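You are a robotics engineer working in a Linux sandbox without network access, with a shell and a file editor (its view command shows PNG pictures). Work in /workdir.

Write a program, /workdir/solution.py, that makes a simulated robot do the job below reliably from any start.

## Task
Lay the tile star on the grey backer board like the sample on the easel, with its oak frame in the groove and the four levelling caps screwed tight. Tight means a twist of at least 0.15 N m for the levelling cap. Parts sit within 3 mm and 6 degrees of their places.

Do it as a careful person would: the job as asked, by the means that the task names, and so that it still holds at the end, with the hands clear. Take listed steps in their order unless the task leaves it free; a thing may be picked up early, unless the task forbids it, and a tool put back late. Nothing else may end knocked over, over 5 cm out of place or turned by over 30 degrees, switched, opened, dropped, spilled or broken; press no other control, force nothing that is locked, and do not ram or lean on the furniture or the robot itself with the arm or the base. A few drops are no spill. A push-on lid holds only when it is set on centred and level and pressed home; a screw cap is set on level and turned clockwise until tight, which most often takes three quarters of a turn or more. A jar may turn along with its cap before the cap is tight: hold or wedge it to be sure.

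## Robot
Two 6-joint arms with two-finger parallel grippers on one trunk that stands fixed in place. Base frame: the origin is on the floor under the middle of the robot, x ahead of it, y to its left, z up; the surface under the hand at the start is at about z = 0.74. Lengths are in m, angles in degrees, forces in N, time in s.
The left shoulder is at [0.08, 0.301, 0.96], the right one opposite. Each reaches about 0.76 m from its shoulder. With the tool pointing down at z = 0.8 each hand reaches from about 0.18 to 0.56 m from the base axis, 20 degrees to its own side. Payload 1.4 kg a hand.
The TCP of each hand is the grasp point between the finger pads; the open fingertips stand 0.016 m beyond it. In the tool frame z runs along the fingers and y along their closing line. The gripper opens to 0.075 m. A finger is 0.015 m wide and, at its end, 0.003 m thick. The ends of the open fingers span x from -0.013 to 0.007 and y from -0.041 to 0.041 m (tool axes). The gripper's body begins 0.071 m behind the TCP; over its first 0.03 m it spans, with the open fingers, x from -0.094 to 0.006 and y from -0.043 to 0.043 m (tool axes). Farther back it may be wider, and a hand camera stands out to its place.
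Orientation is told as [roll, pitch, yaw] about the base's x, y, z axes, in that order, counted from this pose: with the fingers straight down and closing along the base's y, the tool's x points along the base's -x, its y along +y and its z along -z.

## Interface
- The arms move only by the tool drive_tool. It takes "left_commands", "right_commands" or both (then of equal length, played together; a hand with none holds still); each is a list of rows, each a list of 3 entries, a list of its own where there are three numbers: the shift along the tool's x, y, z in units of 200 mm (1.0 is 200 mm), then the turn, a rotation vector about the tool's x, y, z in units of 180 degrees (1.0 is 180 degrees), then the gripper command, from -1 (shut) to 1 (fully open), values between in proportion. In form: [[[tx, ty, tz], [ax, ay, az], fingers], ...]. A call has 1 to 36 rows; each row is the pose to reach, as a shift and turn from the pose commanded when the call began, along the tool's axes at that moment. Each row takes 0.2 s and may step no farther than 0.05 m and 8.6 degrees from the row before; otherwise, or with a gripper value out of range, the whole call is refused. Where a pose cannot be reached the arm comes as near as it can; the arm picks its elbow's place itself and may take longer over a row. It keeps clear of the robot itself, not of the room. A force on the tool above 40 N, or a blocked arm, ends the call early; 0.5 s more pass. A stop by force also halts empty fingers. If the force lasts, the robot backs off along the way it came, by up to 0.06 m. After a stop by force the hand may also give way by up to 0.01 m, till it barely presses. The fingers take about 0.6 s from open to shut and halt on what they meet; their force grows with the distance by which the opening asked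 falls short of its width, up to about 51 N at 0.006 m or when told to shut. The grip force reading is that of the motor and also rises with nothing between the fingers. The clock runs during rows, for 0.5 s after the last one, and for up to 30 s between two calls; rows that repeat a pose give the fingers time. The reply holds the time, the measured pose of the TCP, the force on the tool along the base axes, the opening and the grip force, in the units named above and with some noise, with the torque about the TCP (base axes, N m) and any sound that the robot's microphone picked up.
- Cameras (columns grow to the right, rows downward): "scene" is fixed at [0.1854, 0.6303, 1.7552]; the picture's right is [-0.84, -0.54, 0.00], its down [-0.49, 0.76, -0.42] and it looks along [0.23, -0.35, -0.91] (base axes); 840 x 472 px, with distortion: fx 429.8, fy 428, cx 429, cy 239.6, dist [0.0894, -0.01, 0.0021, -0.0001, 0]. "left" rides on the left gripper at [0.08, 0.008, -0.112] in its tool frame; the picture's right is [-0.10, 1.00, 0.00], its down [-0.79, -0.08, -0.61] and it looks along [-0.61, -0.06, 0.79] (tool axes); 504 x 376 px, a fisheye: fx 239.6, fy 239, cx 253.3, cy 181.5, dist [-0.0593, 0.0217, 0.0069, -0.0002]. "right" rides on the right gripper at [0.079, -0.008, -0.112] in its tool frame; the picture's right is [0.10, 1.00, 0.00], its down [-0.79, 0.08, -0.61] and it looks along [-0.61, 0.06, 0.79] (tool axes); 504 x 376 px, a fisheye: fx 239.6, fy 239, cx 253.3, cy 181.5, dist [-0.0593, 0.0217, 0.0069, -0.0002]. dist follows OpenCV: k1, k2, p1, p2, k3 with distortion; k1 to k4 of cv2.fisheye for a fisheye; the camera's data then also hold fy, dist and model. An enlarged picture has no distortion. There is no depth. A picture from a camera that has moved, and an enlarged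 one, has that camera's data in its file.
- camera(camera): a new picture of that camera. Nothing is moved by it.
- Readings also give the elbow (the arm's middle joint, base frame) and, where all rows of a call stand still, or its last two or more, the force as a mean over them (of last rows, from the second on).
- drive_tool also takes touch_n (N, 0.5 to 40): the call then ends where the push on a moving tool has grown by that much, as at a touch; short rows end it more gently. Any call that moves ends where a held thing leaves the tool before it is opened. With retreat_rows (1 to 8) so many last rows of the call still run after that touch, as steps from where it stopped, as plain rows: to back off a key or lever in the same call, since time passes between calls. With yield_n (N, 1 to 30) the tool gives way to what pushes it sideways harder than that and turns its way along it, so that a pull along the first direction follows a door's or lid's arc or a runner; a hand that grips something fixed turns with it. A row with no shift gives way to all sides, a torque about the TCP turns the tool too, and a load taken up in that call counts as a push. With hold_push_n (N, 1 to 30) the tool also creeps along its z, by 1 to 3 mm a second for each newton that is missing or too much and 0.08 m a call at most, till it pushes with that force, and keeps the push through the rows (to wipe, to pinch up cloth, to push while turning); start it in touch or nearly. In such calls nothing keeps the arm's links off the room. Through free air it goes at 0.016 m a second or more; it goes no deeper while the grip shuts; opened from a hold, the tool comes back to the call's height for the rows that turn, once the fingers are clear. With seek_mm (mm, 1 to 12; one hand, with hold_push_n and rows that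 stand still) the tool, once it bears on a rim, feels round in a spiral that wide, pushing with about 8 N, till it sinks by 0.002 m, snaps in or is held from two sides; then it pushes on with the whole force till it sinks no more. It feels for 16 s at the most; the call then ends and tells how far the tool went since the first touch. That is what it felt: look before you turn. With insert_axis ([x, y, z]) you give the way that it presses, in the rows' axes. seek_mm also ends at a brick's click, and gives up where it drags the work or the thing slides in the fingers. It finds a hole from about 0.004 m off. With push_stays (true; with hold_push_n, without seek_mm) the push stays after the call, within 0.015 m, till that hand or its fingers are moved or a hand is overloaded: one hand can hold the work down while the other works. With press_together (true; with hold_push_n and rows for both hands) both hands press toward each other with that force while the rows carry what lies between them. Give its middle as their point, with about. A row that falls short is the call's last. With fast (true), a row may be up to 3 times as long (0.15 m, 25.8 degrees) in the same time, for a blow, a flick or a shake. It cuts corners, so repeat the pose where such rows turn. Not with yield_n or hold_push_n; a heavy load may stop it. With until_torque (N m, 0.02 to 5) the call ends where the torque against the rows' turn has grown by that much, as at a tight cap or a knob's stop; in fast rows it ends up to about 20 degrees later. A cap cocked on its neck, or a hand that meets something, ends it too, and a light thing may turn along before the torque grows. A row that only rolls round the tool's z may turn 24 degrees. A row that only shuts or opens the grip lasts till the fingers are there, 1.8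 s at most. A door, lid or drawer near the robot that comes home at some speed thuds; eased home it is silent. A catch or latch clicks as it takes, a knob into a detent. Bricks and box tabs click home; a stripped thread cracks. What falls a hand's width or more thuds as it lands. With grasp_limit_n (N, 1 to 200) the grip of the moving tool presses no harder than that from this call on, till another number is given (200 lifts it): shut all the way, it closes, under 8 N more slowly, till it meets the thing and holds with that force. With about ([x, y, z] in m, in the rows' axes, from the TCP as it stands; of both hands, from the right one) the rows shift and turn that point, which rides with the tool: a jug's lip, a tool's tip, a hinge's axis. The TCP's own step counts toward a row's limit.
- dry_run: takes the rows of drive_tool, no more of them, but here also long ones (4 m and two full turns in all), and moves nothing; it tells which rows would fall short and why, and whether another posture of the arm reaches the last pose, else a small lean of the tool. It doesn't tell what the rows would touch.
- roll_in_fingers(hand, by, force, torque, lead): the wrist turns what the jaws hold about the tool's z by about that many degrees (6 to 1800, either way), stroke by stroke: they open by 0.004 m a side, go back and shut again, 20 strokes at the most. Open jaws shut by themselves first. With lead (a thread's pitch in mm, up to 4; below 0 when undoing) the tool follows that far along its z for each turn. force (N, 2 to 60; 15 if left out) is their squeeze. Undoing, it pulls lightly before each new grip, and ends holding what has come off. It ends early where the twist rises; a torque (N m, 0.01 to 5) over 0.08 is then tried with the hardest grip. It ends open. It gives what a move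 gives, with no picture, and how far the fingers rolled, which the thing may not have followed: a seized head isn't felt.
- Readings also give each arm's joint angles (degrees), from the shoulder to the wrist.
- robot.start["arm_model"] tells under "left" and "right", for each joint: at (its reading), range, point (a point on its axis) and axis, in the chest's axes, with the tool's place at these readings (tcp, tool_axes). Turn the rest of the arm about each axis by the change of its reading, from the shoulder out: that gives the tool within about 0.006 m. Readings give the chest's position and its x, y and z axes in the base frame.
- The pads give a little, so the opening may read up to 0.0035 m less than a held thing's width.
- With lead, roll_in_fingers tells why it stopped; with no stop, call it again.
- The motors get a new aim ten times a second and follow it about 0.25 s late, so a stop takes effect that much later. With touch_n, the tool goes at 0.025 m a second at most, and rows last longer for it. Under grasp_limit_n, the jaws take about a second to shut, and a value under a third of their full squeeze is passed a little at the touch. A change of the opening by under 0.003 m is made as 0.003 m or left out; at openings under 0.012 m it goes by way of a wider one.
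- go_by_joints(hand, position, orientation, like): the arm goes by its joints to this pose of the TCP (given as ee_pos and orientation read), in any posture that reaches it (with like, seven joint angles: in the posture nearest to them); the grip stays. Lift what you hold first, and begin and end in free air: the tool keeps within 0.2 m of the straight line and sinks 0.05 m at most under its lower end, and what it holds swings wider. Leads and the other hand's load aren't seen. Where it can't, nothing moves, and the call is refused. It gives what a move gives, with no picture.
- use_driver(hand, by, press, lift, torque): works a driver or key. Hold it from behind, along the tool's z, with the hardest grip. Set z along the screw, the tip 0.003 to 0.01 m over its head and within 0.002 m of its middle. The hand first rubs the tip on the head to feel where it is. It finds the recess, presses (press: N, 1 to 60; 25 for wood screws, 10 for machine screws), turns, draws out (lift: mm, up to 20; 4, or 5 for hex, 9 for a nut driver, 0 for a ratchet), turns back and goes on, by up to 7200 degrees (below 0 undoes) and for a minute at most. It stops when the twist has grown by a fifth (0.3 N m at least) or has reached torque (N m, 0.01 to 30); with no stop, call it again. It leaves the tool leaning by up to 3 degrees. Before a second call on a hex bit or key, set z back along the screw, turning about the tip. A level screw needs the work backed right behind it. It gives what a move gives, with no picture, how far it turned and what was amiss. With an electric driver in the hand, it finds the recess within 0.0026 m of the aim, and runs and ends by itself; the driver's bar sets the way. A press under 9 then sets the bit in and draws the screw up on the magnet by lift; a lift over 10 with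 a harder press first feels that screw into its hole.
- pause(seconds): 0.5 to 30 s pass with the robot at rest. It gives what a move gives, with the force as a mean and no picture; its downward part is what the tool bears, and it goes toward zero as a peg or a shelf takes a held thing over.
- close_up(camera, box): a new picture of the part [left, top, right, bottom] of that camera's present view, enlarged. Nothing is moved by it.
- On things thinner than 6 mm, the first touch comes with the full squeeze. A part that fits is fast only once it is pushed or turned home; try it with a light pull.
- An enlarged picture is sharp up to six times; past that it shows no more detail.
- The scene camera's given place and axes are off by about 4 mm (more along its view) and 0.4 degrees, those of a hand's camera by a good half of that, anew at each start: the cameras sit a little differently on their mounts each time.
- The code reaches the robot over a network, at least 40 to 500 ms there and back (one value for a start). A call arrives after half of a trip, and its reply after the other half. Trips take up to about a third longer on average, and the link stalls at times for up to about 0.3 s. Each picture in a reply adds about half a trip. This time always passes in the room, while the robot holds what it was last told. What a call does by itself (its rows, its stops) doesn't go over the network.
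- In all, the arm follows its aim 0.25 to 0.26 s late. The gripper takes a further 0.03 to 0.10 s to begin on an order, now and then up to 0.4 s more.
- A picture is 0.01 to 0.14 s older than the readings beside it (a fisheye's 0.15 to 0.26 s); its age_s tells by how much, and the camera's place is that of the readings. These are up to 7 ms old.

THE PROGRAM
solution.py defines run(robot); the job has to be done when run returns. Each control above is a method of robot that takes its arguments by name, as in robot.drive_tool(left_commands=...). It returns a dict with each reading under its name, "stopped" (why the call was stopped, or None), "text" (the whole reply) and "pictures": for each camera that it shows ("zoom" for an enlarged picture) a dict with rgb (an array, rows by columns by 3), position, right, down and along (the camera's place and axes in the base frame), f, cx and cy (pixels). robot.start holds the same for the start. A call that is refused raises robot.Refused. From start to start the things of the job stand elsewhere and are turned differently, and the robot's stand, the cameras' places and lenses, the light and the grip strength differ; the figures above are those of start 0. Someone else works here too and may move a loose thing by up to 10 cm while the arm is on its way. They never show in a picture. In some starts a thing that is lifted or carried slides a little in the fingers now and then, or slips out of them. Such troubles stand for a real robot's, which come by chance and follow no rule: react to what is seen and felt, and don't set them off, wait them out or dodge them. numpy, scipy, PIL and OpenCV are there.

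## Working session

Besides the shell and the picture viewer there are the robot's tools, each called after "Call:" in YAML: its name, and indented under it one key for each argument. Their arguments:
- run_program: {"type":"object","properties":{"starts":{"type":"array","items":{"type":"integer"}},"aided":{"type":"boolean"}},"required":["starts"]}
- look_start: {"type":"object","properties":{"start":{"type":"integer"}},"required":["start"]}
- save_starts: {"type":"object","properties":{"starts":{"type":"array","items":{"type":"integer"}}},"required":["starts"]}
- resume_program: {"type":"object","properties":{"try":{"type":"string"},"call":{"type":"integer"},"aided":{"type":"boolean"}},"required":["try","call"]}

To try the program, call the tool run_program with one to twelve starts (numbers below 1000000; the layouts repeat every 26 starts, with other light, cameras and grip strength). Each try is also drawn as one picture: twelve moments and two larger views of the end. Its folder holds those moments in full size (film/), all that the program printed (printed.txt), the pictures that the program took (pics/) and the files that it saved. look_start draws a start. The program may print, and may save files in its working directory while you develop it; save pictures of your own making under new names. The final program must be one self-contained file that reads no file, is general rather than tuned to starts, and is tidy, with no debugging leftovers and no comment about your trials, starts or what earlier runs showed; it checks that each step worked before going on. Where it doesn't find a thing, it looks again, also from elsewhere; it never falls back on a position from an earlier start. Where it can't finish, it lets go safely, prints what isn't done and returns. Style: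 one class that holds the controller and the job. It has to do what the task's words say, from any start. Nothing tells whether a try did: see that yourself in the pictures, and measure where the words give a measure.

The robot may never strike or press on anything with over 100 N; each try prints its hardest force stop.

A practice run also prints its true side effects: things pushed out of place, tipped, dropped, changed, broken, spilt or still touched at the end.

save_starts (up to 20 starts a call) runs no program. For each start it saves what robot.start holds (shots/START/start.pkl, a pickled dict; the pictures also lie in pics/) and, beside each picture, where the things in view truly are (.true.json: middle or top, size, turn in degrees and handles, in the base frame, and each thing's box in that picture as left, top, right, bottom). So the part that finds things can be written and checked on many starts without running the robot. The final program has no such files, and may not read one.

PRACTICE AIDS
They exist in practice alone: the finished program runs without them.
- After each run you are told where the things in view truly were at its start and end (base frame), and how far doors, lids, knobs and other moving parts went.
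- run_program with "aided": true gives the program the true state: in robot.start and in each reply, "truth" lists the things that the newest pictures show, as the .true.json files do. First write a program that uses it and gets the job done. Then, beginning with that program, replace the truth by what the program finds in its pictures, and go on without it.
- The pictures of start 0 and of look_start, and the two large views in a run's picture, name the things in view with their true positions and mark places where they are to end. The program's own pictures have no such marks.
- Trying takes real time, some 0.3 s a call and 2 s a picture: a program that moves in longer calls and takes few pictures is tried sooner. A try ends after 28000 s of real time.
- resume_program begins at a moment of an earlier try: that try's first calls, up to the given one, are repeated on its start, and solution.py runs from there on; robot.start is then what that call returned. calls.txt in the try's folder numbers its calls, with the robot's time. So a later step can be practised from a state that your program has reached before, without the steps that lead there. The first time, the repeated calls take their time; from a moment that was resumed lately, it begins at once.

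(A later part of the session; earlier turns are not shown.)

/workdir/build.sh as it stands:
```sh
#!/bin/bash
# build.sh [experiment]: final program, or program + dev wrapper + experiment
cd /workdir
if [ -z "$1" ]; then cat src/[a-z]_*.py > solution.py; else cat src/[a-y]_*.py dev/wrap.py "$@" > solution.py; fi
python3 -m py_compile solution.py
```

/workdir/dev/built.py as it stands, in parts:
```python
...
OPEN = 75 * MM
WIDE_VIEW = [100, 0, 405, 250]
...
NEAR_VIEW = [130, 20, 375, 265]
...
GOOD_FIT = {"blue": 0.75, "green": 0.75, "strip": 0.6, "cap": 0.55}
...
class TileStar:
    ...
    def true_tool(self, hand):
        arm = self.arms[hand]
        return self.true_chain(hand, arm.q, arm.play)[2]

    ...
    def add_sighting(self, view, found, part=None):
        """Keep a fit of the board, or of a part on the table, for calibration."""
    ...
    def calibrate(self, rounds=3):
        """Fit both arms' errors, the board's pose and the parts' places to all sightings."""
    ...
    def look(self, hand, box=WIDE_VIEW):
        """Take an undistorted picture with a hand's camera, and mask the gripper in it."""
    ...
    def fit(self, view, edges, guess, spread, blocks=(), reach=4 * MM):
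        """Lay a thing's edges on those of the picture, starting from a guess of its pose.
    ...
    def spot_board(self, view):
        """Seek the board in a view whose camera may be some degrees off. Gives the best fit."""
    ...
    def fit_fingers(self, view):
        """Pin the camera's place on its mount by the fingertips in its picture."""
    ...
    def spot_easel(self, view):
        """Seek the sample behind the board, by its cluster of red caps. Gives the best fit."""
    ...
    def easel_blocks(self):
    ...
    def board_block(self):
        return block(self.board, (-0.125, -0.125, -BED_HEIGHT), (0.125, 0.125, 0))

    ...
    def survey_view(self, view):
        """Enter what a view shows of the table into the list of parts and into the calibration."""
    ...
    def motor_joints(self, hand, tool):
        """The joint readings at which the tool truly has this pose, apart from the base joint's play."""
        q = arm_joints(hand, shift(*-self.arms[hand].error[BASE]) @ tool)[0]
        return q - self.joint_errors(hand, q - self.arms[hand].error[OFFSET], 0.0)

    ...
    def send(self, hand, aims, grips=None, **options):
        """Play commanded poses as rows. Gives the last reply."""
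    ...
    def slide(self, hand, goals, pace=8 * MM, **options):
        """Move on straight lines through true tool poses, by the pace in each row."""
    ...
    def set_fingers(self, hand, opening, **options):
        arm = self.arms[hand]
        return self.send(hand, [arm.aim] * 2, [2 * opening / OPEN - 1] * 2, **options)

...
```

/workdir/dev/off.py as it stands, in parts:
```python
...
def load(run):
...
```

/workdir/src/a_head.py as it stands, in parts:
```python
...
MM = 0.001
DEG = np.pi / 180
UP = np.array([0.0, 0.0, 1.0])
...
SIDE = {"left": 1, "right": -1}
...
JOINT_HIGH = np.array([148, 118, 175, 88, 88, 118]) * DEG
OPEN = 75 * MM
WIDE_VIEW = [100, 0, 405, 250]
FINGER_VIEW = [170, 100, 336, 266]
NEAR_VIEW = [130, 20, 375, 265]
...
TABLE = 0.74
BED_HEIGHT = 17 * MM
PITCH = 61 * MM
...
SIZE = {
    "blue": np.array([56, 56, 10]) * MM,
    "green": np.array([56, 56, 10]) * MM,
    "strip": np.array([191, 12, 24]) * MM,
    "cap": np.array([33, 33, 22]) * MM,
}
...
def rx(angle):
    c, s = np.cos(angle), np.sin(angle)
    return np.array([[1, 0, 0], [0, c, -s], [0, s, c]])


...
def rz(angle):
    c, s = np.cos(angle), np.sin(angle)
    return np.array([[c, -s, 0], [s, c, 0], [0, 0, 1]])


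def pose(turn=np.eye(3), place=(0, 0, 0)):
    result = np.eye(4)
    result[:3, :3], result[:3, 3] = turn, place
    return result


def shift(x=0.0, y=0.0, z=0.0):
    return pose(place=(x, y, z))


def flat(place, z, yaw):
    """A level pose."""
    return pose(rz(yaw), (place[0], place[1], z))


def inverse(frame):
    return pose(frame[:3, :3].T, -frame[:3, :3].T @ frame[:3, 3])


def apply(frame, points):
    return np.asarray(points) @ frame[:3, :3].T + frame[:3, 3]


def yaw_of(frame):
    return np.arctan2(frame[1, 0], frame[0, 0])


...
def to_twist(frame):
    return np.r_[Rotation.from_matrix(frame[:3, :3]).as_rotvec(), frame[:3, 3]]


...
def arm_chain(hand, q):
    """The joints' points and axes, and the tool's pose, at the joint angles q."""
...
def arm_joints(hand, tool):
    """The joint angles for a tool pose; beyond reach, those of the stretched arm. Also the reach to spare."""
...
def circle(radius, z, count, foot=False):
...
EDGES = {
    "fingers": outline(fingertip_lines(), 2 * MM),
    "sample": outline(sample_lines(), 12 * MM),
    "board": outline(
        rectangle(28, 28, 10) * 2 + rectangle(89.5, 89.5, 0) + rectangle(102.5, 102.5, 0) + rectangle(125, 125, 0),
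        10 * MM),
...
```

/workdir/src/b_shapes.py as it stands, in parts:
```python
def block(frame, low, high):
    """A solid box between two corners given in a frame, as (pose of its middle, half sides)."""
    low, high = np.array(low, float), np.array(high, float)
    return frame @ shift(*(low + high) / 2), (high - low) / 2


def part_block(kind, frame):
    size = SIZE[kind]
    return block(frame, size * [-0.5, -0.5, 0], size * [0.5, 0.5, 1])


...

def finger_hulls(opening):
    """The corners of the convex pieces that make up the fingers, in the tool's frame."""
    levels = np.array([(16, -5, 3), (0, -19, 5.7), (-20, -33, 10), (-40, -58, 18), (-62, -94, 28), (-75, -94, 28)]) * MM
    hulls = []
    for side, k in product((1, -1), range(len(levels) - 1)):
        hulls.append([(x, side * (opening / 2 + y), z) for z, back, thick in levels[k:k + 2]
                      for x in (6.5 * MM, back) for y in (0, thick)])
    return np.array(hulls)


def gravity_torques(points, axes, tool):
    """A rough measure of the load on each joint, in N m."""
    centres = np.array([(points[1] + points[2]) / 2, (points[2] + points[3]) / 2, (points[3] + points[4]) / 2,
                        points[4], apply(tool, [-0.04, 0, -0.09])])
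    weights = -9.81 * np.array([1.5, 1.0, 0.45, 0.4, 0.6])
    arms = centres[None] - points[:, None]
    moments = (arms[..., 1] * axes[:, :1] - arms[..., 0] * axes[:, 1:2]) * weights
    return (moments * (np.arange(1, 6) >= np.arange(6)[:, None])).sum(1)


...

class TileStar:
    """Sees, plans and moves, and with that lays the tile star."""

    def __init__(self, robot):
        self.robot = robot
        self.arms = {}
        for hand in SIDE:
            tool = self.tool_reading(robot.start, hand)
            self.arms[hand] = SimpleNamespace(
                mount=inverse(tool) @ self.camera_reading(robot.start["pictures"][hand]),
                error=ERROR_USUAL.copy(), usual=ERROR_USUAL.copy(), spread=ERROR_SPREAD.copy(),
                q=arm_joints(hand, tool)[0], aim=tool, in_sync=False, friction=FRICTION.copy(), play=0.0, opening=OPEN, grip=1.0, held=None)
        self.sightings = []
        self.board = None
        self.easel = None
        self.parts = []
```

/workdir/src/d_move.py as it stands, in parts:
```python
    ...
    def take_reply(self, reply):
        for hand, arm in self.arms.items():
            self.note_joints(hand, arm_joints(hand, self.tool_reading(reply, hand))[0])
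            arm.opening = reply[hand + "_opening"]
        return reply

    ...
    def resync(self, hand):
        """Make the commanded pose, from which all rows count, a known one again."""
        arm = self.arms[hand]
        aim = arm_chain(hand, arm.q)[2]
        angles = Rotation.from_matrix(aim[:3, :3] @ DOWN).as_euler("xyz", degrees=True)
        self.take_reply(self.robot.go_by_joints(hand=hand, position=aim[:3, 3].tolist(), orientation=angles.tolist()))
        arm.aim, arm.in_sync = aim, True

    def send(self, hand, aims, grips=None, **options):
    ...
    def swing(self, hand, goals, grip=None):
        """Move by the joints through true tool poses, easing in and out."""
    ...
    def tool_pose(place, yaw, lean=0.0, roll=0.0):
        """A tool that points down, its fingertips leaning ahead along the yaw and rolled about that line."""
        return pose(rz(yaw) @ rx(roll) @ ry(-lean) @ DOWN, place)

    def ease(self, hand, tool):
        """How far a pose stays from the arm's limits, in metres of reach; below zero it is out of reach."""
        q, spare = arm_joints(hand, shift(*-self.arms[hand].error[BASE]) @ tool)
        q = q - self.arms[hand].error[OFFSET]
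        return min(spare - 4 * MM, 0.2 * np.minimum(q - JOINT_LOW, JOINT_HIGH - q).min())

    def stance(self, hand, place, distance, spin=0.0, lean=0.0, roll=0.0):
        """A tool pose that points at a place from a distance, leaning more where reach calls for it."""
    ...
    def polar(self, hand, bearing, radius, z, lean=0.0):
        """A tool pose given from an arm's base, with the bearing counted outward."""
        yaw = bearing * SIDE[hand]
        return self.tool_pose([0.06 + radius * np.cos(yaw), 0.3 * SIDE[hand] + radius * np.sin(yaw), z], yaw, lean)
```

View /workdir/v/a.png

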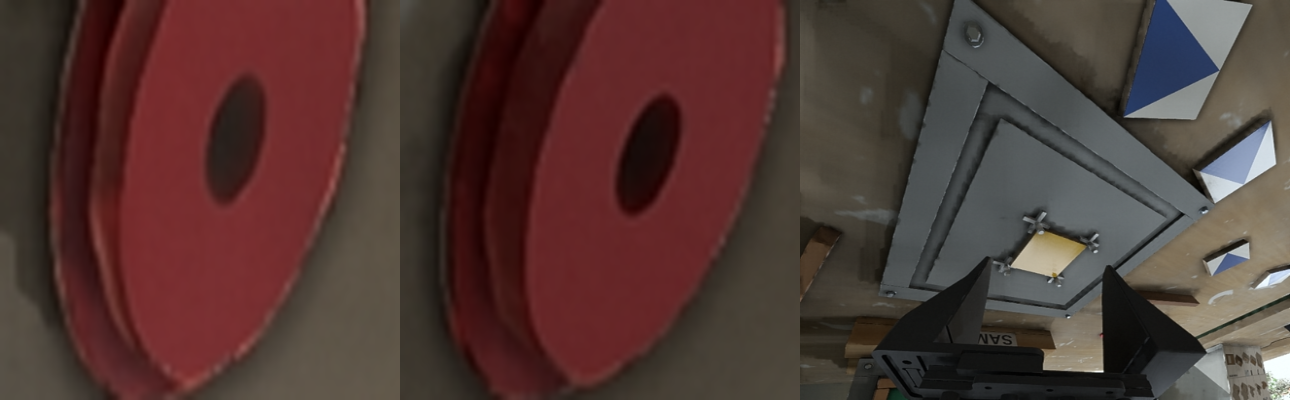

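```bash
cd /workdir && python3 - <<'EOF'
s=open('src/b_shapes.py').read()
i=s.index('def finger_hulls');j=s.index('def gravity_torques')
s=s[:i]+'''def gaps(points, blocks):
    """How far each point lies outside the nearest of the blocks."""
    if not len(blocks) or not len(points):
        return np.ones(len(points))
    frames, halves = np.array([frame for frame, _ in blocks]), np.array([half for _, half in blocks])
    out = np.abs((points - frames[:, None, :3, 3]) @ frames[:, :3, :3]) - halves[:, None]
    return (np.linalg.norm(np.maximum(out, 0), axis=2) + np.minimum(out.max(2), 0)).min(0)


def shell(low, high, spacing):
    """Points on the faces of a box."""
    axes = [np.linspace(a, b, int((b - a) / spacing) + 2) for a, b in zip(low, high)]
    points = np.array(list(product(*axes)))
    return points[np.any((points == low) | (points == high), axis=1)]


# Sections of a finger: the tool's z, the x of its sloping back, and its thickness.
FINGER = np.array([(-75, -94, 28), (-62, -94, 28), (-40, -58, 18), (-20, -33, 10), (0, -19, 5.7), (TIP / MM, -5, 3)]) * MM


def finger_hulls(opening):
    """The corners of the convex pieces that make up the fingers, in the tool's frame."""
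    return np.array([[(x, side * (opening / 2 + y), z) for z, back, thick in FINGER[k:k + 2]
                      for x in (6.5 * MM, back) for y in (0, thick)]
                     for side, k in product((1, -1), range(len(FINGER) - 1))])


def finger_points():
    """Points on both shut fingers, and the side to which each opens."""
    rows = []
    for z in TIP - np.r_[0:24:4, 24:80:9] * MM:
        back, thick = (np.interp(z, FINGER[:, 0], FINGER[:, k]) for k in (1, 2))
        rows += [(x, side * y, z, side) for x in np.linspace(back, 6.2 * MM, 4 + int(-back / 0.012))
                 for y in (0, thick) for side in (1, -1)]
    return np.array(rows)


FINGER_POINTS = finger_points()
PALM_POINTS = shell((-0.094, -0.046, -0.13), (0.008, 0.046, -0.064), 0.018)
CAMERA_POINTS = shell((-0.021, -0.021, -0.04), (0.021, 0.021, 0.002), 0.012)
PART_POINTS = {kind: shell(size * [-0.5, -0.5, 0], size * [0.5, 0.5, 1], 0.011) for kind, size in SIZE.items()}
PART_POINTS["cap"] = np.array([point for point, *_ in circle(16.5, 0, 12) + circle(12.5, 22, 12)]) * MM
SLOT = {
    "blue": shift(PITCH),
    "green": shift(PITCH, PITCH),
    "strip": shift(96 * MM, 6.25 * MM, -5 * MM) @ pose(rz(np.pi / 2)),
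    "cap": shift(PITCH / 2, PITCH / 2, 10 * MM),
}


'''+s[j:]
s=s.replace("        self.parts = []\n","""        self.parts = []
        self.slots = [SimpleNamespace(kind=kind, quarter=quarter, frame=pose(rz(quarter * np.pi / 2)) @ frame, part=None)
                      for kind, frame in SLOT.items() for quarter in range(4)]
""")
open('src/b_shapes.py','w').write(s)
s=open('src/a_head.py').read().replace("OPEN = 75 * MM\n","OPEN = 75 * MM\nTIP = 15.5 * MM\n");open('src/a_head.py','w').write(s)
s=open('src/d_move.py').read()
s=s.replace('''        self.take_reply(self.robot.go_by_joints(hand=hand, position=aim[:3, 3].tolist(), orientation=angles.tolist()))
        arm.aim, arm.in_sync = aim, True
''','''        try:
            reply = self.robot.go_by_joints(hand=hand, position=aim[:3, 3].tolist(), orientation=angles.tolist())
        except self.robot.Refused:
            return
        self.take_reply(reply)
        arm.aim, arm.in_sync = aim, True
''')
open('src/d_move.py','w').write(s)
EOF
cat > src/e_plan.py <<'EOF'

    # ---- Keeping clear ----

    def obstacles(self, *ignored):
        """The blocks that stand on the table or beside it."""
        blocks = self.easel_blocks() + [
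            self.board_block(), block(self.board, (-0.028, -0.028, 0), (0.028, 0.028, 0.01)),
            block(np.eye(4), (-0.1, -0.44, 0), (0.165, 0.44, 0.865))]
        for quarter in range(4):
            cross = self.board @ pose(rz(quarter * np.pi / 2)) @ shift(PITCH / 2, PITCH / 2)
            blocks += [block(cross, np.array(half) * [-MM, -MM, 0], np.array(half) * MM)
                       for half in ((13, 1.8, 5), (1.8, 13, 5), (3, 3, 22))]
            blocks.append(block(cross @ shift(83 * MM, 83 * MM), (-0.006, -0.006, 0), (0.006, 0.006, 0.005)))
        return blocks + [part_block(part.kind, part.pose) for part in self.parts
                         if not any(part is other for other in ignored)]

    def clearance(self, hand, tool, opening, blocks, load=()):
        """The least gap between the blocks and an arm, with the points of a load given in the tool's frame."""
        fingers = FINGER_POINTS[:, :3] + np.outer(FINGER_POINTS[:, 3], [0, opening / 2, 0])
        bulk = np.r_[PALM_POINTS, apply(self.arms[hand].mount, CAMERA_POINTS)]
        points = apply(tool, np.r_[fingers, bulk, np.reshape(load, (-1, 3))])
        margins = np.r_[0.03 * (TIP - fingers[:, 2]), np.full(len(bulk), 3 * MM), np.zeros(len(load))]
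        joints = arm_chain(hand, arm_joints(hand, tool)[0])[0]
        links = np.r_[np.linspace(joints[2], joints[3], 5), joints[4:5], [apply(tool, [-0.044, 0, -0.13])]]
        points, margins = np.r_[points, links], np.r_[margins, np.full(len(links), 0.045)]
        least = (points[:, 2] - TABLE - margins).min()
        for tall in (True, False):
            near = [each for each in blocks if (each[1].max() > 0.11) == tall
                    and (tall or np.linalg.norm(each[0][:3, 3] - tool[:3, 3]) < 0.3)]
            low = tall | (points[:, 2] - margins < TABLE + 0.07)
            least = min(least, (gaps(points[low], near) - margins[low]).min(initial=1.0))
        return least

    def route(self, hand, goal, opening, load=(), ignored=()):
        """Poses through which a swing to the goal keeps clear of everything, or None."""
        start, blocks = self.true_tool(hand), self.obstacles(*ignored)
        need = min(8 * MM, *(0.7 * self.clearance(hand, end, opening, blocks, load) for end in (start, goal)))

        def drawn_back(tool, rise, back):
            return shift(*UP * rise - rz(self.bearing(hand, tool[:3, 3]))[:, 0] * back) @ tool

        def clear(first, second):
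            q = [arm_joints(hand, tool)[0] for tool in (first, second)]
            count = int(max(np.linalg.norm((second - first)[:3, 3]) / 0.02, np.abs(q[1] - q[0]).max() / 0.1)) + 2
            return self.ease(hand, second) > -3 * MM and all(
                self.clearance(hand, arm_chain(hand, between)[2], opening, blocks, load) >= need
                for between in np.linspace(*q, count + 1)[1:])

        ways = [[]] + [[drawn_back(start, rise, out), drawn_back(goal, rise, back)]
                       for rise in (0.015, 0.04, 0.08, 0.14) for out, back in product((0, 0.06, 0.15), repeat=2)]
        for way in ways:
            stops = [start, *way, goal]
            if all(clear(*leg) for leg in zip(stops, stops[1:])):
                return stops[1:]
        return None

    # ---- Planning ----

    def grasps(self, kind):
        """The ways to hold a part, as tool poses in its frame."""
        leans = np.array([0, 10, 20, 28, 36, 42, 47]) * DEG
        if kind == "strip":
            ways = product((0, 2), leans, np.array([-70, -45, -22, 22, 45, 70, 85]) * MM,
                           np.array([0, -8, 8, -15, 15, -22, 22, -32, 32]) * DEG)
        elif kind == "cap":
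            ways = product(np.arange(0, 4, 0.25), [*leans, 51 * DEG], [0], [0])
        else:
            ways = product(range(4), leans, np.array([0, 17]) * MM, [0])
        result = []
        for quarter, lean, back, roll in ways:
            height = {"strip": 16.5, "cap": 11}.get(kind, 3) * MM
            tool = self.tool_pose((-back, 0, 0), 0, lean) @ shift(-3 * MM * np.sin(lean), 0, -TIP)
            tool = shift(z=height - apply(tool, [6.1 * MM, 0, TIP])[2]) @ tool
            pivot = shift(z=SIZE[kind][2])
            tool = pose(rz(quarter * np.pi / 2)) @ pivot @ pose(rx(roll)) @ inverse(pivot) @ tool
            cost = (lean / (45 * DEG)) ** 2 + (roll / (12 * DEG)) ** 2 + (back / 0.3 / SIZE[kind][0]) ** 2
            result.append(SimpleNamespace(tool=tool, cost=cost, lean=lean, roll=roll, quarter=quarter, back=back))
        return result
EOF
cat > dev/wrap.py <<'EOF'


# ======== dev wrapper ========
import pickle, time, traceback, copy
class Log:
    def __init__(s,robot): s.r=robot;s.L=[];s.Refused=robot.Refused;s.start=robot.start;s.add('start',{},robot.start);s.base=0;s.C={}
    def add(s,n,k,r):
        d={a:b for a,b in r.items() if a not in('pictures',)}
        d['pictures']={c:{a:b for a,b in p.items() if a!='rgb'} for c,p in r.get('pictures',{}).items()}
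        s.L.append((n,k,d))
    def __getattr__(s,n):
        def f(**k):
            r=getattr(s.r,n)(**k);s.add(n,k,r);return r
        return f
    def note(s,**k): s.L.append(('note',k,{}))
    def ncalls(s): return s.base+sum(n not in('note','start') for n,_,_ in s.L)
    def keep(s,J,tag=''):
        s.C[s.ncalls()]=(tag,pickle.dumps({k:v for k,v in J.__dict__.items() if k!='robot' and not callable(v)}))
    def restore(s,run,call):
        J=TileStar.__new__(TileStar);J.__dict__.update(pickle.loads(pickle.load(open(f'/workdir/runs/{run}/keep.pkl','rb'))[call][1]));J.robot=s;s.base=call;return J
    def save(s): pickle.dump(s.L,open('log.pkl','wb'));pickle.dump(s.C,open('keep.pkl','wb'))
np.set_printoptions(precision=2,suppress=True,linewidth=200)
def tw(T): return (to_twist(T)[[3,4,5,0,1,2]]/[MM,MM,MM,DEG,DEG,DEG]).round(1)
def run(robot):
    rb=Log(robot)
    try: main(rb)
    finally: rb.save()
EOF
cat > src/f_start.py <<'EOF'

    # ---- Getting to know the table ----

    def park(self, hand):
        self.swing(hand, [self.polar(hand, 35 * DEG, 0.31, 0.97)], grip=1.0)

    def find_board(self, hand):
        """Look about for the board, then calibrate the arm on it from several sides."""
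        for bearing, radius, z in ((-30, 0.46, 0.95), (-42, 0.44, 0.98), (-18, 0.46, 0.98), (-30, 0.36, 1.0)):
            self.swing(hand, [self.polar(hand, bearing * DEG, radius, z, 8 * DEG)])
            view = self.look(hand)
            found = self.spot_board(view)
            if found.score > 0.7:
                break
        else:
            raise Unfinished("the board was not found")
        if self.board is None:
            self.board = flat(found.pose[:2, 3], TABLE + BED_HEIGHT, yaw_of(found.pose))
        self.add_sighting(view, found)
        self.calibrate(5)
        target = self.board[:3, 3] - rz(self.bearing(hand, self.board[:3, 3]))[:, 0] * 0.03
        for distance, *angles in ((0.15, 35, 15, 0), (0.10, 60, 10, -15), (0.13, 5, 30, 15), (0.16, -25, 5, 10),
                                  (0.10, -55, 15, 0), (0.09, 0, 10, -15)):
            tool = self.stance(hand, target, distance, *np.array(angles) * DEG)
            if tool is None:
                continue
            self.swing(hand, [tool])
            view = self.look(hand)
            found = self.fit(view, EDGES["board"], self.board, [2 * DEG] * 3 + [8 * MM] * 3, reach=10 * MM)
            if found.score < 0.7:
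                found = self.spot_board(view)
            if found.score > 0.7:
                self.add_sighting(view, found)
                self.calibrate()
        self.fit_fingers(self.look(hand, FINGER_VIEW))

    def find_easel(self, hand):
        side = SIDE[hand]
        self.swing(hand, [self.tool_pose(self.board[:3, 3] + [-0.03, 0.08 * side, 0.2], -18 * DEG * side, 55 * DEG)])
        found = self.spot_easel(self.look(hand))
        if found.score > 0.7:
            self.easel = found.pose

    def get_ready(self):
        """Calibrate both arms and list all the parts."""
        for hand in sorted(SIDE, key=lambda hand: -abs(self.true_tool(hand)[1, 3])):
            self.park(hand)
        for hand in SIDE:
            self.find_board(hand)
            if self.easel is None:
                self.find_easel(hand)
            for bearing, radius, z, lean in SURVEY:
                self.swing(hand, [self.polar(hand, bearing * DEG, radius, z, lean * DEG)])
                self.survey_view(self.look(hand))
            self.park(hand)
EOF
python3 - <<'EOF'
s=open('/workdir/src/b_shapes.py').read()
s=s.replace("\n\nclass TileStar:","""
# Views of the table: bearing (degrees, outward), radius, height and lean (degrees) of the tool.
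SURVEY = [(-25, 0.31, 0.97, -2), (-18, 0.48, 0.93, 22), (10, 0.48, 0.93, 22), (38, 0.48, 0.93, 22), (25, 0.31, 0.97, -2)]


class Unfinished(Exception):
    \"\"\"The job cannot go on.\"\"\"


class TileStar:""")
open('/workdir/src/b_shapes.py','w').write(s)
EOF
cat > dev/e7.py <<'EOF'
def main(rb):
    J=TileStar(rb);J.get_ready();J.sightings=[];rb.keep(J,'ready');print(rb.ncalls(),len(J.parts),J.board[:3,3]*1e3,J.easel is not None)
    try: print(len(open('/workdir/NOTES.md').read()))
    except Exception as e: print(e)
EOF
./build.sh dev/e7.py
```

```text
(no output)
```

Call:
run_program:
  starts: [11,12]

```text
start 11: the program ran to its end; ended at 110 s after 58 calls; force stops 0; side effects: none; picture: runs/012_start11/film.png
truly, at the start (base frame, m): blue and white tile middle [0.396, 0.045, 0.745], turned 141.0 degrees; green and white tile middle [0.403, -0.113, 0.745], turned -86.0 degrees; oak frame strip middle [0.593, 0.279, 0.752], turned -80.0 degrees; blue and white tile middle [0.392, 0.278, 0.745], turned -107.0 degrees; green and white tile middle [0.424, -0.422, 0.745], turned 167.0 degrees; oak frame strip middle [0.529, -0.313, 0.752], turned -84.0 degrees; blue and white tile middle [0.637, 0.453, 0.745], turned -26.0 degrees; green and white tile middle [0.64, -0.202, 0.745], turned -107.0 degrees; oak frame strip middle [0.765, 0.184, 0.752], turned 6.0 degrees; blue and white tile middle [0.469, 0.364, 0.745], turned 94.0 degrees; green and white tile middle [0.727, -0.247, 0.745], turned 21.0 degrees; oak frame strip middle [0.636, -0.369, 0.752], turned 106.0 degrees; levelling cap middle [0.446, 0.132, 0.751], turned 97.0 degrees; levelling cap middle [0.425, -0.245, 0.751], turned 175.0 degrees; levelling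 cap middle [0.499, 0.233, 0.751], turned -127.0 degrees; levelling cap middle [0.38, -0.301, 0.751], turned -73.0 degrees
truly, at the end (base frame, m): blue and white tile middle [0.396, 0.045, 0.745], turned 141.0 degrees; green and white tile middle [0.403, -0.113, 0.745], turned -86.0 degrees; oak frame strip middle [0.593, 0.279, 0.752], turned -80.0 degrees; blue and white tile middle [0.392, 0.278, 0.745], turned -107.0 degrees; green and white tile middle [0.424, -0.422, 0.745], turned 167.0 degrees; oak frame strip middle [0.529, -0.313, 0.752], turned -84.0 degrees; blue and white tile middle [0.637, 0.453, 0.745], turned -26.0 degrees; green and white tile middle [0.64, -0.202, 0.745], turned -107.0 degrees; oak frame strip middle [0.765, 0.184, 0.752], turned 6.0 degrees; blue and white tile middle [0.469, 0.364, 0.745], turned 94.0 degrees; green and white tile middle [0.727, -0.247, 0.745], turned 21.0 degrees; oak frame strip middle [0.636, -0.369, 0.752], turned 106.0 degrees; levelling cap middle [0.446, 0.132, 0.751], turned 97.0 degrees; levelling cap middle [0.425, -0.245, 0.751], turned 175.0 degrees; levelling cap middle [0.499, 0.233, 0.751], turned -127.0 degrees; levelling cap middle [0.38, -0.301, 0.751], turned -73.0 degrees
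58 16 [571.21 -38.19 757.  ] True
3144

start 12: the program ran to its end; ended at 103 s after 58 calls; force stops 0; side effects: none; picture: runs/012_start12/film.png
truly, at the start (base frame, m): blue and white tile middle [0.291, 0.056, 0.745], turned -86.0 degrees; green and white tile middle [0.311, -0.224, 0.745], turned -71.0 degrees; oak frame strip middle [0.592, 0.126, 0.752], turned 129.0 degrees; blue and white tile middle [0.332, 0.424, 0.745], turned -14.0 degrees; green and white tile middle [0.648, -0.356, 0.745], turned -51.0 degrees; oak frame strip middle [0.513, -0.273, 0.752], turned 120.0 degrees; blue and white tile middle [0.298, -0.056, 0.745], turned -24.0 degrees; green and white tile middle [0.638, -0.224, 0.745], turned 93.0 degrees; oak frame strip middle [0.365, 0.151, 0.752], turned 166.0 degrees; blue and white tile middle [0.459, 0.238, 0.745], turned 83.0 degrees; green and white tile middle [0.401, -0.238, 0.745], turned -38.0 degrees; oak frame strip middle [0.489, -0.437, 0.752], turned -30.0 degrees; levelling cap middle [0.356, 0.224, 0.751], turned -63.0 degrees; levelling cap middle [0.362, -0.562, 0.751], turned 163.0 degrees; levelling cap middle [0.664, 0.356, 0.751], turned -34.0 degrees; levelling cap middle [0.309, -0.331, 0.751], turned 146.0 degrees
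truly, at the end (base frame, m): blue and white tile middle [0.291, 0.056, 0.745], turned -86.0 degrees; green and white tile middle [0.311, -0.224, 0.745], turned -71.0 degrees; oak frame strip middle [0.592, 0.126, 0.752], turned 129.0 degrees; blue and white tile middle [0.332, 0.424, 0.745], turned -14.0 degrees; green and white tile middle [0.648, -0.356, 0.745], turned -51.0 degrees; oak frame strip middle [0.513, -0.273, 0.752], turned 120.0 degrees; blue and white tile middle [0.298, -0.056, 0.745], turned -24.0 degrees; green and white tile middle [0.638, -0.224, 0.745], turned 93.0 degrees; oak frame strip middle [0.365, 0.151, 0.752], turned 166.0 degrees; blue and white tile middle [0.459, 0.238, 0.745], turned 83.0 degrees; green and white tile middle [0.401, -0.238, 0.745], turned -38.0 degrees; oak frame strip middle [0.489, -0.437, 0.752], turned -30.0 degrees; levelling cap middle [0.356, 0.224, 0.751], turned -63.0 degrees; levelling cap middle [0.362, -0.562, 0.751], turned 163.0 degrees; levelling cap middle [0.664, 0.356, 0.751], turned -34.0 degrees; levelling cap middle [0.309, -0.331, 0.751], turned 146.0 degrees
58 16 [462.4  -42.35 757.  ] True
3144
```

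```bash
cd /workdir && cat > src/g_hold.py <<'EOF'

    # ---- Picking up ----

    def go(self, hand, goal, opening=None):
        """Bring a hand to a pose on a clear way, with its fingers at an opening unless they hold something."""
        arm = self.arms[hand]
        held = arm.held
        load = apply(held.pose, PART_POINTS[held.part.kind]) if held else ()
        way = self.route(hand, goal, arm.opening if held else max(opening, arm.opening), load, [held and held.part])
        if way is None:
            raise Setback("no clear way")
        self.swing(hand, way, None if held else 2 * opening / OPEN - 1)

    def sight_blocks(self, hand, *ignored):
        """What may hide an edge from a hand's camera."""
        held = self.arms[hand].held
        blocks = self.obstacles(held and held.part, *ignored)
        if held and not any(held.part is part for part in ignored):
            blocks.append(part_block(held.part.kind, self.true_tool(hand) @ held.pose))
        return blocks

    def refit(self, view, part, reach=4 * MM):
        """The pose of a part that stands about where it is listed, or None."""
        blocks, guess = self.sight_blocks(view.hand, part), part.pose
        for reach in (reach, 1.5 * MM):
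            found = self.fit(view, EDGES[part.kind], guess, [0.3 * DEG, 0.3 * DEG, 3 * DEG, 4 * MM, 4 * MM, 1 * MM],
                             blocks, reach)
            guess = found.pose
        self.last = found
        return flat(guess[:2, 3], guess[2, 3], yaw_of(guess)) if found.score > GOOD_FIT[part.kind] else None

    def fit_held(self, view):
        """Measure how the held part sits in the fingers. Tells whether it was seen there."""
        held = self.arms[view.hand].held
        tool = self.true_tool(view.hand)
        closing = np.abs(held.pose[1, :3])
        spread = np.r_[(1.5 + 2.5 * closing) * DEG, (3 - 1.5 * closing) * MM]
        guess = tool @ held.pose
        for reach in (4 * MM, 1.5 * MM):
            found = self.fit(view, EDGES[held.part.kind], guess, spread, reach=reach)
            guess = found.pose
        self.last = found
        if found.score > GOOD_FIT[held.part.kind]:
            held.pose = inverse(tool) @ guess
        return found.score > GOOD_FIT[held.part.kind]
EOF
python3 - <<'EOF'
s=open('/workdir/src/b_shapes.py').read()
s=s.replace("class Unfinished(","class Setback(Exception):\n    \"\"\"A step did not work and has to be planned anew.\"\"\"\n\n\nclass Unfinished(")
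open('/workdir/src/b_shapes.py','w').write(s)
EOF
cat > dev/e8.py <<'EOF'
def near(J,x,y): return min(J.parts,key=lambda p:np.hypot(p.pose[0,3]-x,p.pose[1,3]-y))
def main(rb):
    J=rb.restore('012_start12',58);h='left';a=J.arms[h]
    for lean,yaw in ((0,-30),(30,-10)):
        T=J.tool_pose(apply(J.board,[-0.06,0.06,0]),yaw*DEG,lean*DEG)@shift(z=-TIP)
        J.go(h,shift(z=.03)@T,0.0);J.slide(h,[shift(z=.004)@T])
        for d in [(0,0,-10),(0,0,-20),(0,0,-40),(7,0,-40),(-7,0,-40),(0,7,-40),(0,-7,-40),(0,0,-40),(0,0,-20)]:
            aim=arm_chain(h,J.motor_joints(h,shift(*np.array(d)*MM)@T))[2]
            r=J.send(h,[aim]*4);rb.note(tag='K',h=h,aim=aim,q=a.q,r=r['left_mean force'] if 'left_mean force' in r else r['left_contact_force'],m=r['left_moment'],e=tw(inverse(pose(place=T[:3,3]))@J.true_tool(h)@pose(T[:3,:3].T)))
        J.slide(h,[shift(z=.04)@T])
    for (x,y),op,pred in [((.459,.238),.075,lambda g:g.lean==0 and g.back==0),((.592,.126),.035,lambda g:abs(abs(g.roll)-22*DEG)<.01 and abs(g.back)==.045),((.365,.151),.035,lambda g:abs(abs(g.roll)-15*DEG)<.01 and abs(g.back)==.045),((.356,.224),.05,lambda g:abs(g.lean-20*DEG)<.01)]:
        p=near(J,x,y);B=J.obstacles(p)
        G=[g for g in J.grasps(p.kind) if pred(g) and J.ease(h,p.pose@g.tool)>.01 and J.clearance(h,p.pose@g.tool,op,B)>.002]
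        if not G: print('none',p.kind);continue
        g=min(G,key=lambda g:g.cost+abs(arm_joints(h,p.pose@g.tool)[0][5]))
        J.go(h,shift(z=.035)@p.pose@g.tool,op)
        P=J.refit(J.look(h,WIDE_VIEW if p.kind=='strip' else NEAR_VIEW),p);print(p.kind,round(g.lean/DEG),round(g.roll/DEG),g.back,'refit',tw(inverse(p.pose)@P),round(J.last.score,2));p.pose=P
        T=P@g.tool;J.slide(h,[shift(z=.008)@T],pace=6*MM);e0=tw(inverse(P)@J.true_tool(h)@inverse(g.tool));J.slide(h,[T],pace=3*MM);print(' at',e0,tw(inverse(P)@J.true_tool(h)@inverse(g.tool)))
        r=J.set_fingers(h,0);print(' shut',r['left_opening'],r['left_grasp_force'],tw(inverse(P)@J.true_tool(h)@inverse(g.tool)))
        a.held=SimpleNamespace(part=p,pose=inverse(J.true_tool(h))@P)
        J.slide(h,[shift(z=.03)@T],pace=6*MM)
        for k in range(2):
            H=a.held.pose;ok=J.fit_held(J.look(h,WIDE_VIEW if p.kind=='strip' else NEAR_VIEW));print(' held',ok,round(J.last.score,2),tw(inverse(H)@a.held.pose),a.opening)
            if k==0: J.take_reply(rb.pause(seconds=15))
        J.slide(h,[shift(z=-.001)@P@inverse(a.held.pose)],pace=4*MM);J.set_fingers(h,op);a.held=None;J.slide(h,[shift(z=.035)@J.true_tool(h)])
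        P=J.refit(J.look(h,WIDE_VIEW if p.kind=='strip' else NEAR_VIEW),p);print(' after',P is not None and tw(inverse(p.pose)@P))
EOF
./build.sh dev/e8.py
```

```text
(no output)
```

Call:
resume_program:
  try: "012_start12"
  call: 58

```text
start 12: the program ran to its end; ended at 276 s after 77 calls; force stops 0; side effects: none; picture: runs/013_start12/film.png
truly, at the start (base frame, m): blue and white tile middle [0.291, 0.056, 0.745], turned -86.0 degrees; green and white tile middle [0.311, -0.224, 0.745], turned -71.0 degrees; oak frame strip middle [0.592, 0.126, 0.752], turned 129.0 degrees; blue and white tile middle [0.332, 0.424, 0.745], turned -14.0 degrees; green and white tile middle [0.648, -0.356, 0.745], turned -51.0 degrees; oak frame strip middle [0.513, -0.273, 0.752], turned 120.0 degrees; blue and white tile middle [0.298, -0.056, 0.745], turned -24.0 degrees; green and white tile middle [0.638, -0.224, 0.745], turned 93.0 degrees; oak frame strip middle [0.365, 0.151, 0.752], turned 166.0 degrees; blue and white tile middle [0.459, 0.238, 0.745], turned 83.0 degrees; green and white tile middle [0.401, -0.238, 0.745], turned -38.0 degrees; oak frame strip middle [0.489, -0.437, 0.752], turned -30.0 degrees; levelling cap middle [0.356, 0.224, 0.751], turned -63.0 degrees; levelling cap middle [0.362, -0.562, 0.751], turned 163.0 degrees; levelling cap middle [0.664, 0.356, 0.751], turned -34.0 degrees; levelling cap middle [0.309, -0.331, 0.751], turned 146.0 degrees
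truly, at the end (base frame, m): blue and white tile middle [0.291, 0.056, 0.745], turned -86.0 degrees; green and white tile middle [0.311, -0.224, 0.745], turned -71.0 degrees; oak frame strip middle [0.595, 0.129, 0.752], turned 128.0 degrees; blue and white tile middle [0.332, 0.424, 0.745], turned -14.0 degrees; green and white tile middle [0.648, -0.356, 0.745], turned -51.0 degrees; oak frame strip middle [0.513, -0.273, 0.752], turned 120.0 degrees; blue and white tile middle [0.298, -0.056, 0.745], turned -24.0 degrees; green and white tile middle [0.638, -0.224, 0.745], turned 93.0 degrees; oak frame strip middle [0.364, 0.146, 0.752], turned 165.0 degrees; blue and white tile middle [0.459, 0.238, 0.745], turned 83.0 degrees; green and white tile middle [0.401, -0.238, 0.745], turned -38.0 degrees; oak frame strip middle [0.489, -0.437, 0.752], turned -30.0 degrees; levelling cap middle [0.357, 0.224, 0.751], turned -63.0 degrees; levelling cap middle [0.362, -0.562, 0.751], turned 163.0 degrees; levelling cap middle [0.664, 0.356, 0.751], turned -34.0 degrees; levelling cap middle [0.309, -0.331, 0.751], turned 146.0 degrees
blue 0 0 0.0 refit [ 0.   1.1 -0.5  0.   0.  -0. ] 0.97
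 at [ 1.2 -0.3  7.  -0.1 -0.2  0.1] [ 1.7  0.  -1.   0.1 -0.1 -0.3]
 shut 0.0551 52.6 [ 1.9 -0.6 -1.1 -0.1 -0.3 -0.3]
 held True 0.96 [-0.3 -0.2  0.  -0.3 -0.  -0. ] 0.0551
 held True 0.96 [-0. -0. -0. -0.  0. -0.] 0.0551
 after [-0.  -0.8  0.4  0.   0.   0.1]
strip 0 22 0.045 refit [ 1.8 -0.5 -1.9  0.   0.  -0.1] 0.74
 at [ 2.6  0.5  2.8  0.  -0.5  0. ] [-2.1  0.1 -0.9  0.1  0.5 -0. ]
 shut 0.011 53.0 [-1.2  0.2 -1.4  0.2  0.1  0. ]
 held True 0.78 [ -2.7  -4.   -2.  -11.1   5.   -1.8] 0.011
 held True 0.9 [ 3.9  0.6  4.7 -0.6 -4.9  0.9] 0.011
 after [ 2.1 -3.2 -2.2  0.   0.  -0.9]
strip 0 -15 -0.045 refit [-1.5  2.1 -1.5  0.   0.  -0.1] 0.71
 at [ 1.1  0.1  7.3  0.  -0.3  0.4] [ 1.7 -0.  -0.7 -0.1 -0.2 -0. ]
 shut 0.0113 53.2 [ 1.6  0.7 -1.6 -0.1 -0.2 -0.2]
 held False 0.51 [0. 0. 0. 0. 0. 0.] 0.011
 held False 0.5 [0. 0. 0. 0. 0. 0.] 0.011
 after False
cap 20 0 0 refit [-1.5  0.2  0.7  0.   0.   0. ] 0.87
 at [-1.3 -0.4  6.3 -0.3  0.4  0.2] [-2.1  0.6 -1.   0.2  0.3  0.1]
 shut 0.0249 53.0 [-2.2  0.5 -1.8  0.2  0.4 -0.3]
 held True 0.9 [-2.   0.1  0.8  0.5  0.9 -0. ] 0.0249
 held True 0.9 [-0.  0.  0.  0.  0.  0.] 0.0249
 after [ 0.  -0.7  0.3  0.   0.   0. ]
```

```bash
cd /workdir && cat > t15.py <<'EOF'
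from dev.off import *
L=pickle.load(open('runs/013_start12/log.pkl','rb'));X=[];Y=[]
np.set_printoptions(precision=2)
for n,a,r in L:
    if n=='note' and a.get('tag')=='K':
        h=a['h'];q=a['q'];c=arm_joints(h,a['aim'])[0];P,A,T=arm_chain(h,q);f=np.array(a['r']);m=np.array(a['m'])
        X.append((c-q)/DEG);Y.append(np.cross(A,T[:3,3]-P)@f+A@m);print(X[-1],f,m,a['e'])
X=np.array(X);Y=np.array(Y)
for j in range(6): print(j,np.polyfit(X[:,j]*DEG,Y[:,j],1),np.corrcoef(X[:,j],Y[:,j])[0,1].round(2))
fs=sorted(glob.glob('runs/013_start12/pics/*zoom.png'));print(len(fs))
ims=[cv2.resize(cv2.imread(fs[k]),(420,400)) for k in (-15,-12,-11,-8,-7,-3)]
cv2.imwrite('v/a.png',np.vstack([np.hstack(ims[:3]),np.hstack(ims[3:])]))
EOF
python3 t15.py
```

```text
[ 0.09  1.15  0.26 -1.6  -0.16  0.12] [ 1.74 -1.4   5.27] [ 0.05  0.01 -0.01] [-1.   0.9  0.6  0.2  0.  -0.2]
[ 0.12  2.12  0.67 -2.99 -0.16  0.09] [ 2.39 -1.67  7.94] [0.05 0.   0.  ] [-0.9  0.8  0.1  0.2  0.  -0.2]
[ 0.    4.04  1.38 -5.74 -0.14  0.21] [-5.39  4.36 13.98] [ 0.   -0.1   0.03] [-0.8  0.8 -1.4  0.3  0.1 -0.3]
[ 0.27  3.76  1.57 -6.93  0.18 -0.07] [-5.49  3.52 13.19] [ 0.05 -0.08  0.02] [-0.1  0.7 -1.4  0.8  1.3 -0.4]
[-0.36  3.56  2.55 -5.78  0.05  0.58] [ 3.3  -1.33 13.57] [ 0.11  0.19 -0.06] [-1.2  0.7 -1.4 -0.3 -0.3 -0.1]
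[ 0.41  3.84  1.99 -5.48  0.17 -0.29] [-3.17  1.4  13.83] [0.16 0.1  0.  ] [-0.9  1.3 -1.4 -0.4 -0.2 -0.3]
[-0.47  4.27  0.73 -6.    0.07  0.58] [-3.69  4.5  13.25] [-0.04 -0.05 -0.04] [-0.7  0.2 -1.4  0.5  0.8  0.1]
[ 0.04  3.66  2.11 -6.37  0.01  0.07] [ 1.36 -0.69 13.87] [0.04 0.05 0.05] [-0.6  0.5 -1.3  0.3  0.4 -0.1]
[ 0.05  1.82  1.22 -3.42 -0.03 -0.04] [ 3.45 -2.78  6.17] [0.07 0.09 0.02] [-0.7  0.5  0.1  0.2  0.2  0. ]
[ 0.11  2.07  0.36 -2.84 -0.25 -0.15] [-5.89  5.19  8.84] [-0.08  0.04  0.  ] [-1.   1.6  3.3  0.3  0.1  0.2]
[ 0.03  3.44  0.71 -4.68 -0.2  -0.02] [-7.97  6.01 14.38] [-0.01  0.09  0.04] [-1.   1.5  2.5  0.4  0.2  0.1]
[ 0.2   6.41  0.88 -7.84 -0.71  0.44] [-11.83   8.1   25.94] [0.05 0.2  0.07] [ 0.1  2.7  1.1  1.  -0.2 -0.1]
[ 0.93  6.43  1.03 -9.28 -1.03  0.71] [-13.91   8.35  26.41] [0.04 0.2  0.04] [ 0.7  2.7  1.   2.2  0.5 -1. ]
[ 0.37  5.87  1.45 -7.03 -2.16  1.74] [-7.49  4.37 23.39] [ 0.23  0.28 -0.08] [-0.9  2.   0.9  2.  -1.8 -0.8]
[ 1.31  6.07  1.24 -7.11 -1.69  1.06] [-12.13   4.38  26.32] [0.16 0.18 0.06] [-1.8  1.1  0.9  1.4 -1.4 -1.7]
[ 0.39  6.6   0.16 -7.59 -2.22  2.05] [-11.82   8.53  25.21] [ 0.09  0.2  -0.05] [-0.3  1.6  1.   2.9 -1.  -1.1]
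[ 1.06  6.19  0.87 -7.45 -2.5   1.44] [-10.35   4.31  26.2 ] [0.25 0.19 0.05] [-0.4  1.6  0.8  2.5 -1.5 -1.1]
[ 0.88  3.31  0.7  -4.32 -2.06  1.43] [-4.68  0.66 13.42] [ 0.23  0.15 -0.01] [-1.3  0.7  2.8  2.2 -1.2 -1.3]
0 [-76.98   0.01] -0.97
1 [-64.64  -0.95] -0.94
2 [-57.19  -0.42] -0.55
3 [-14.9   -0.64] -0.58
4 [-7.78  0.02] -0.67
5 [-8.2  -0.03] -0.8
16
```

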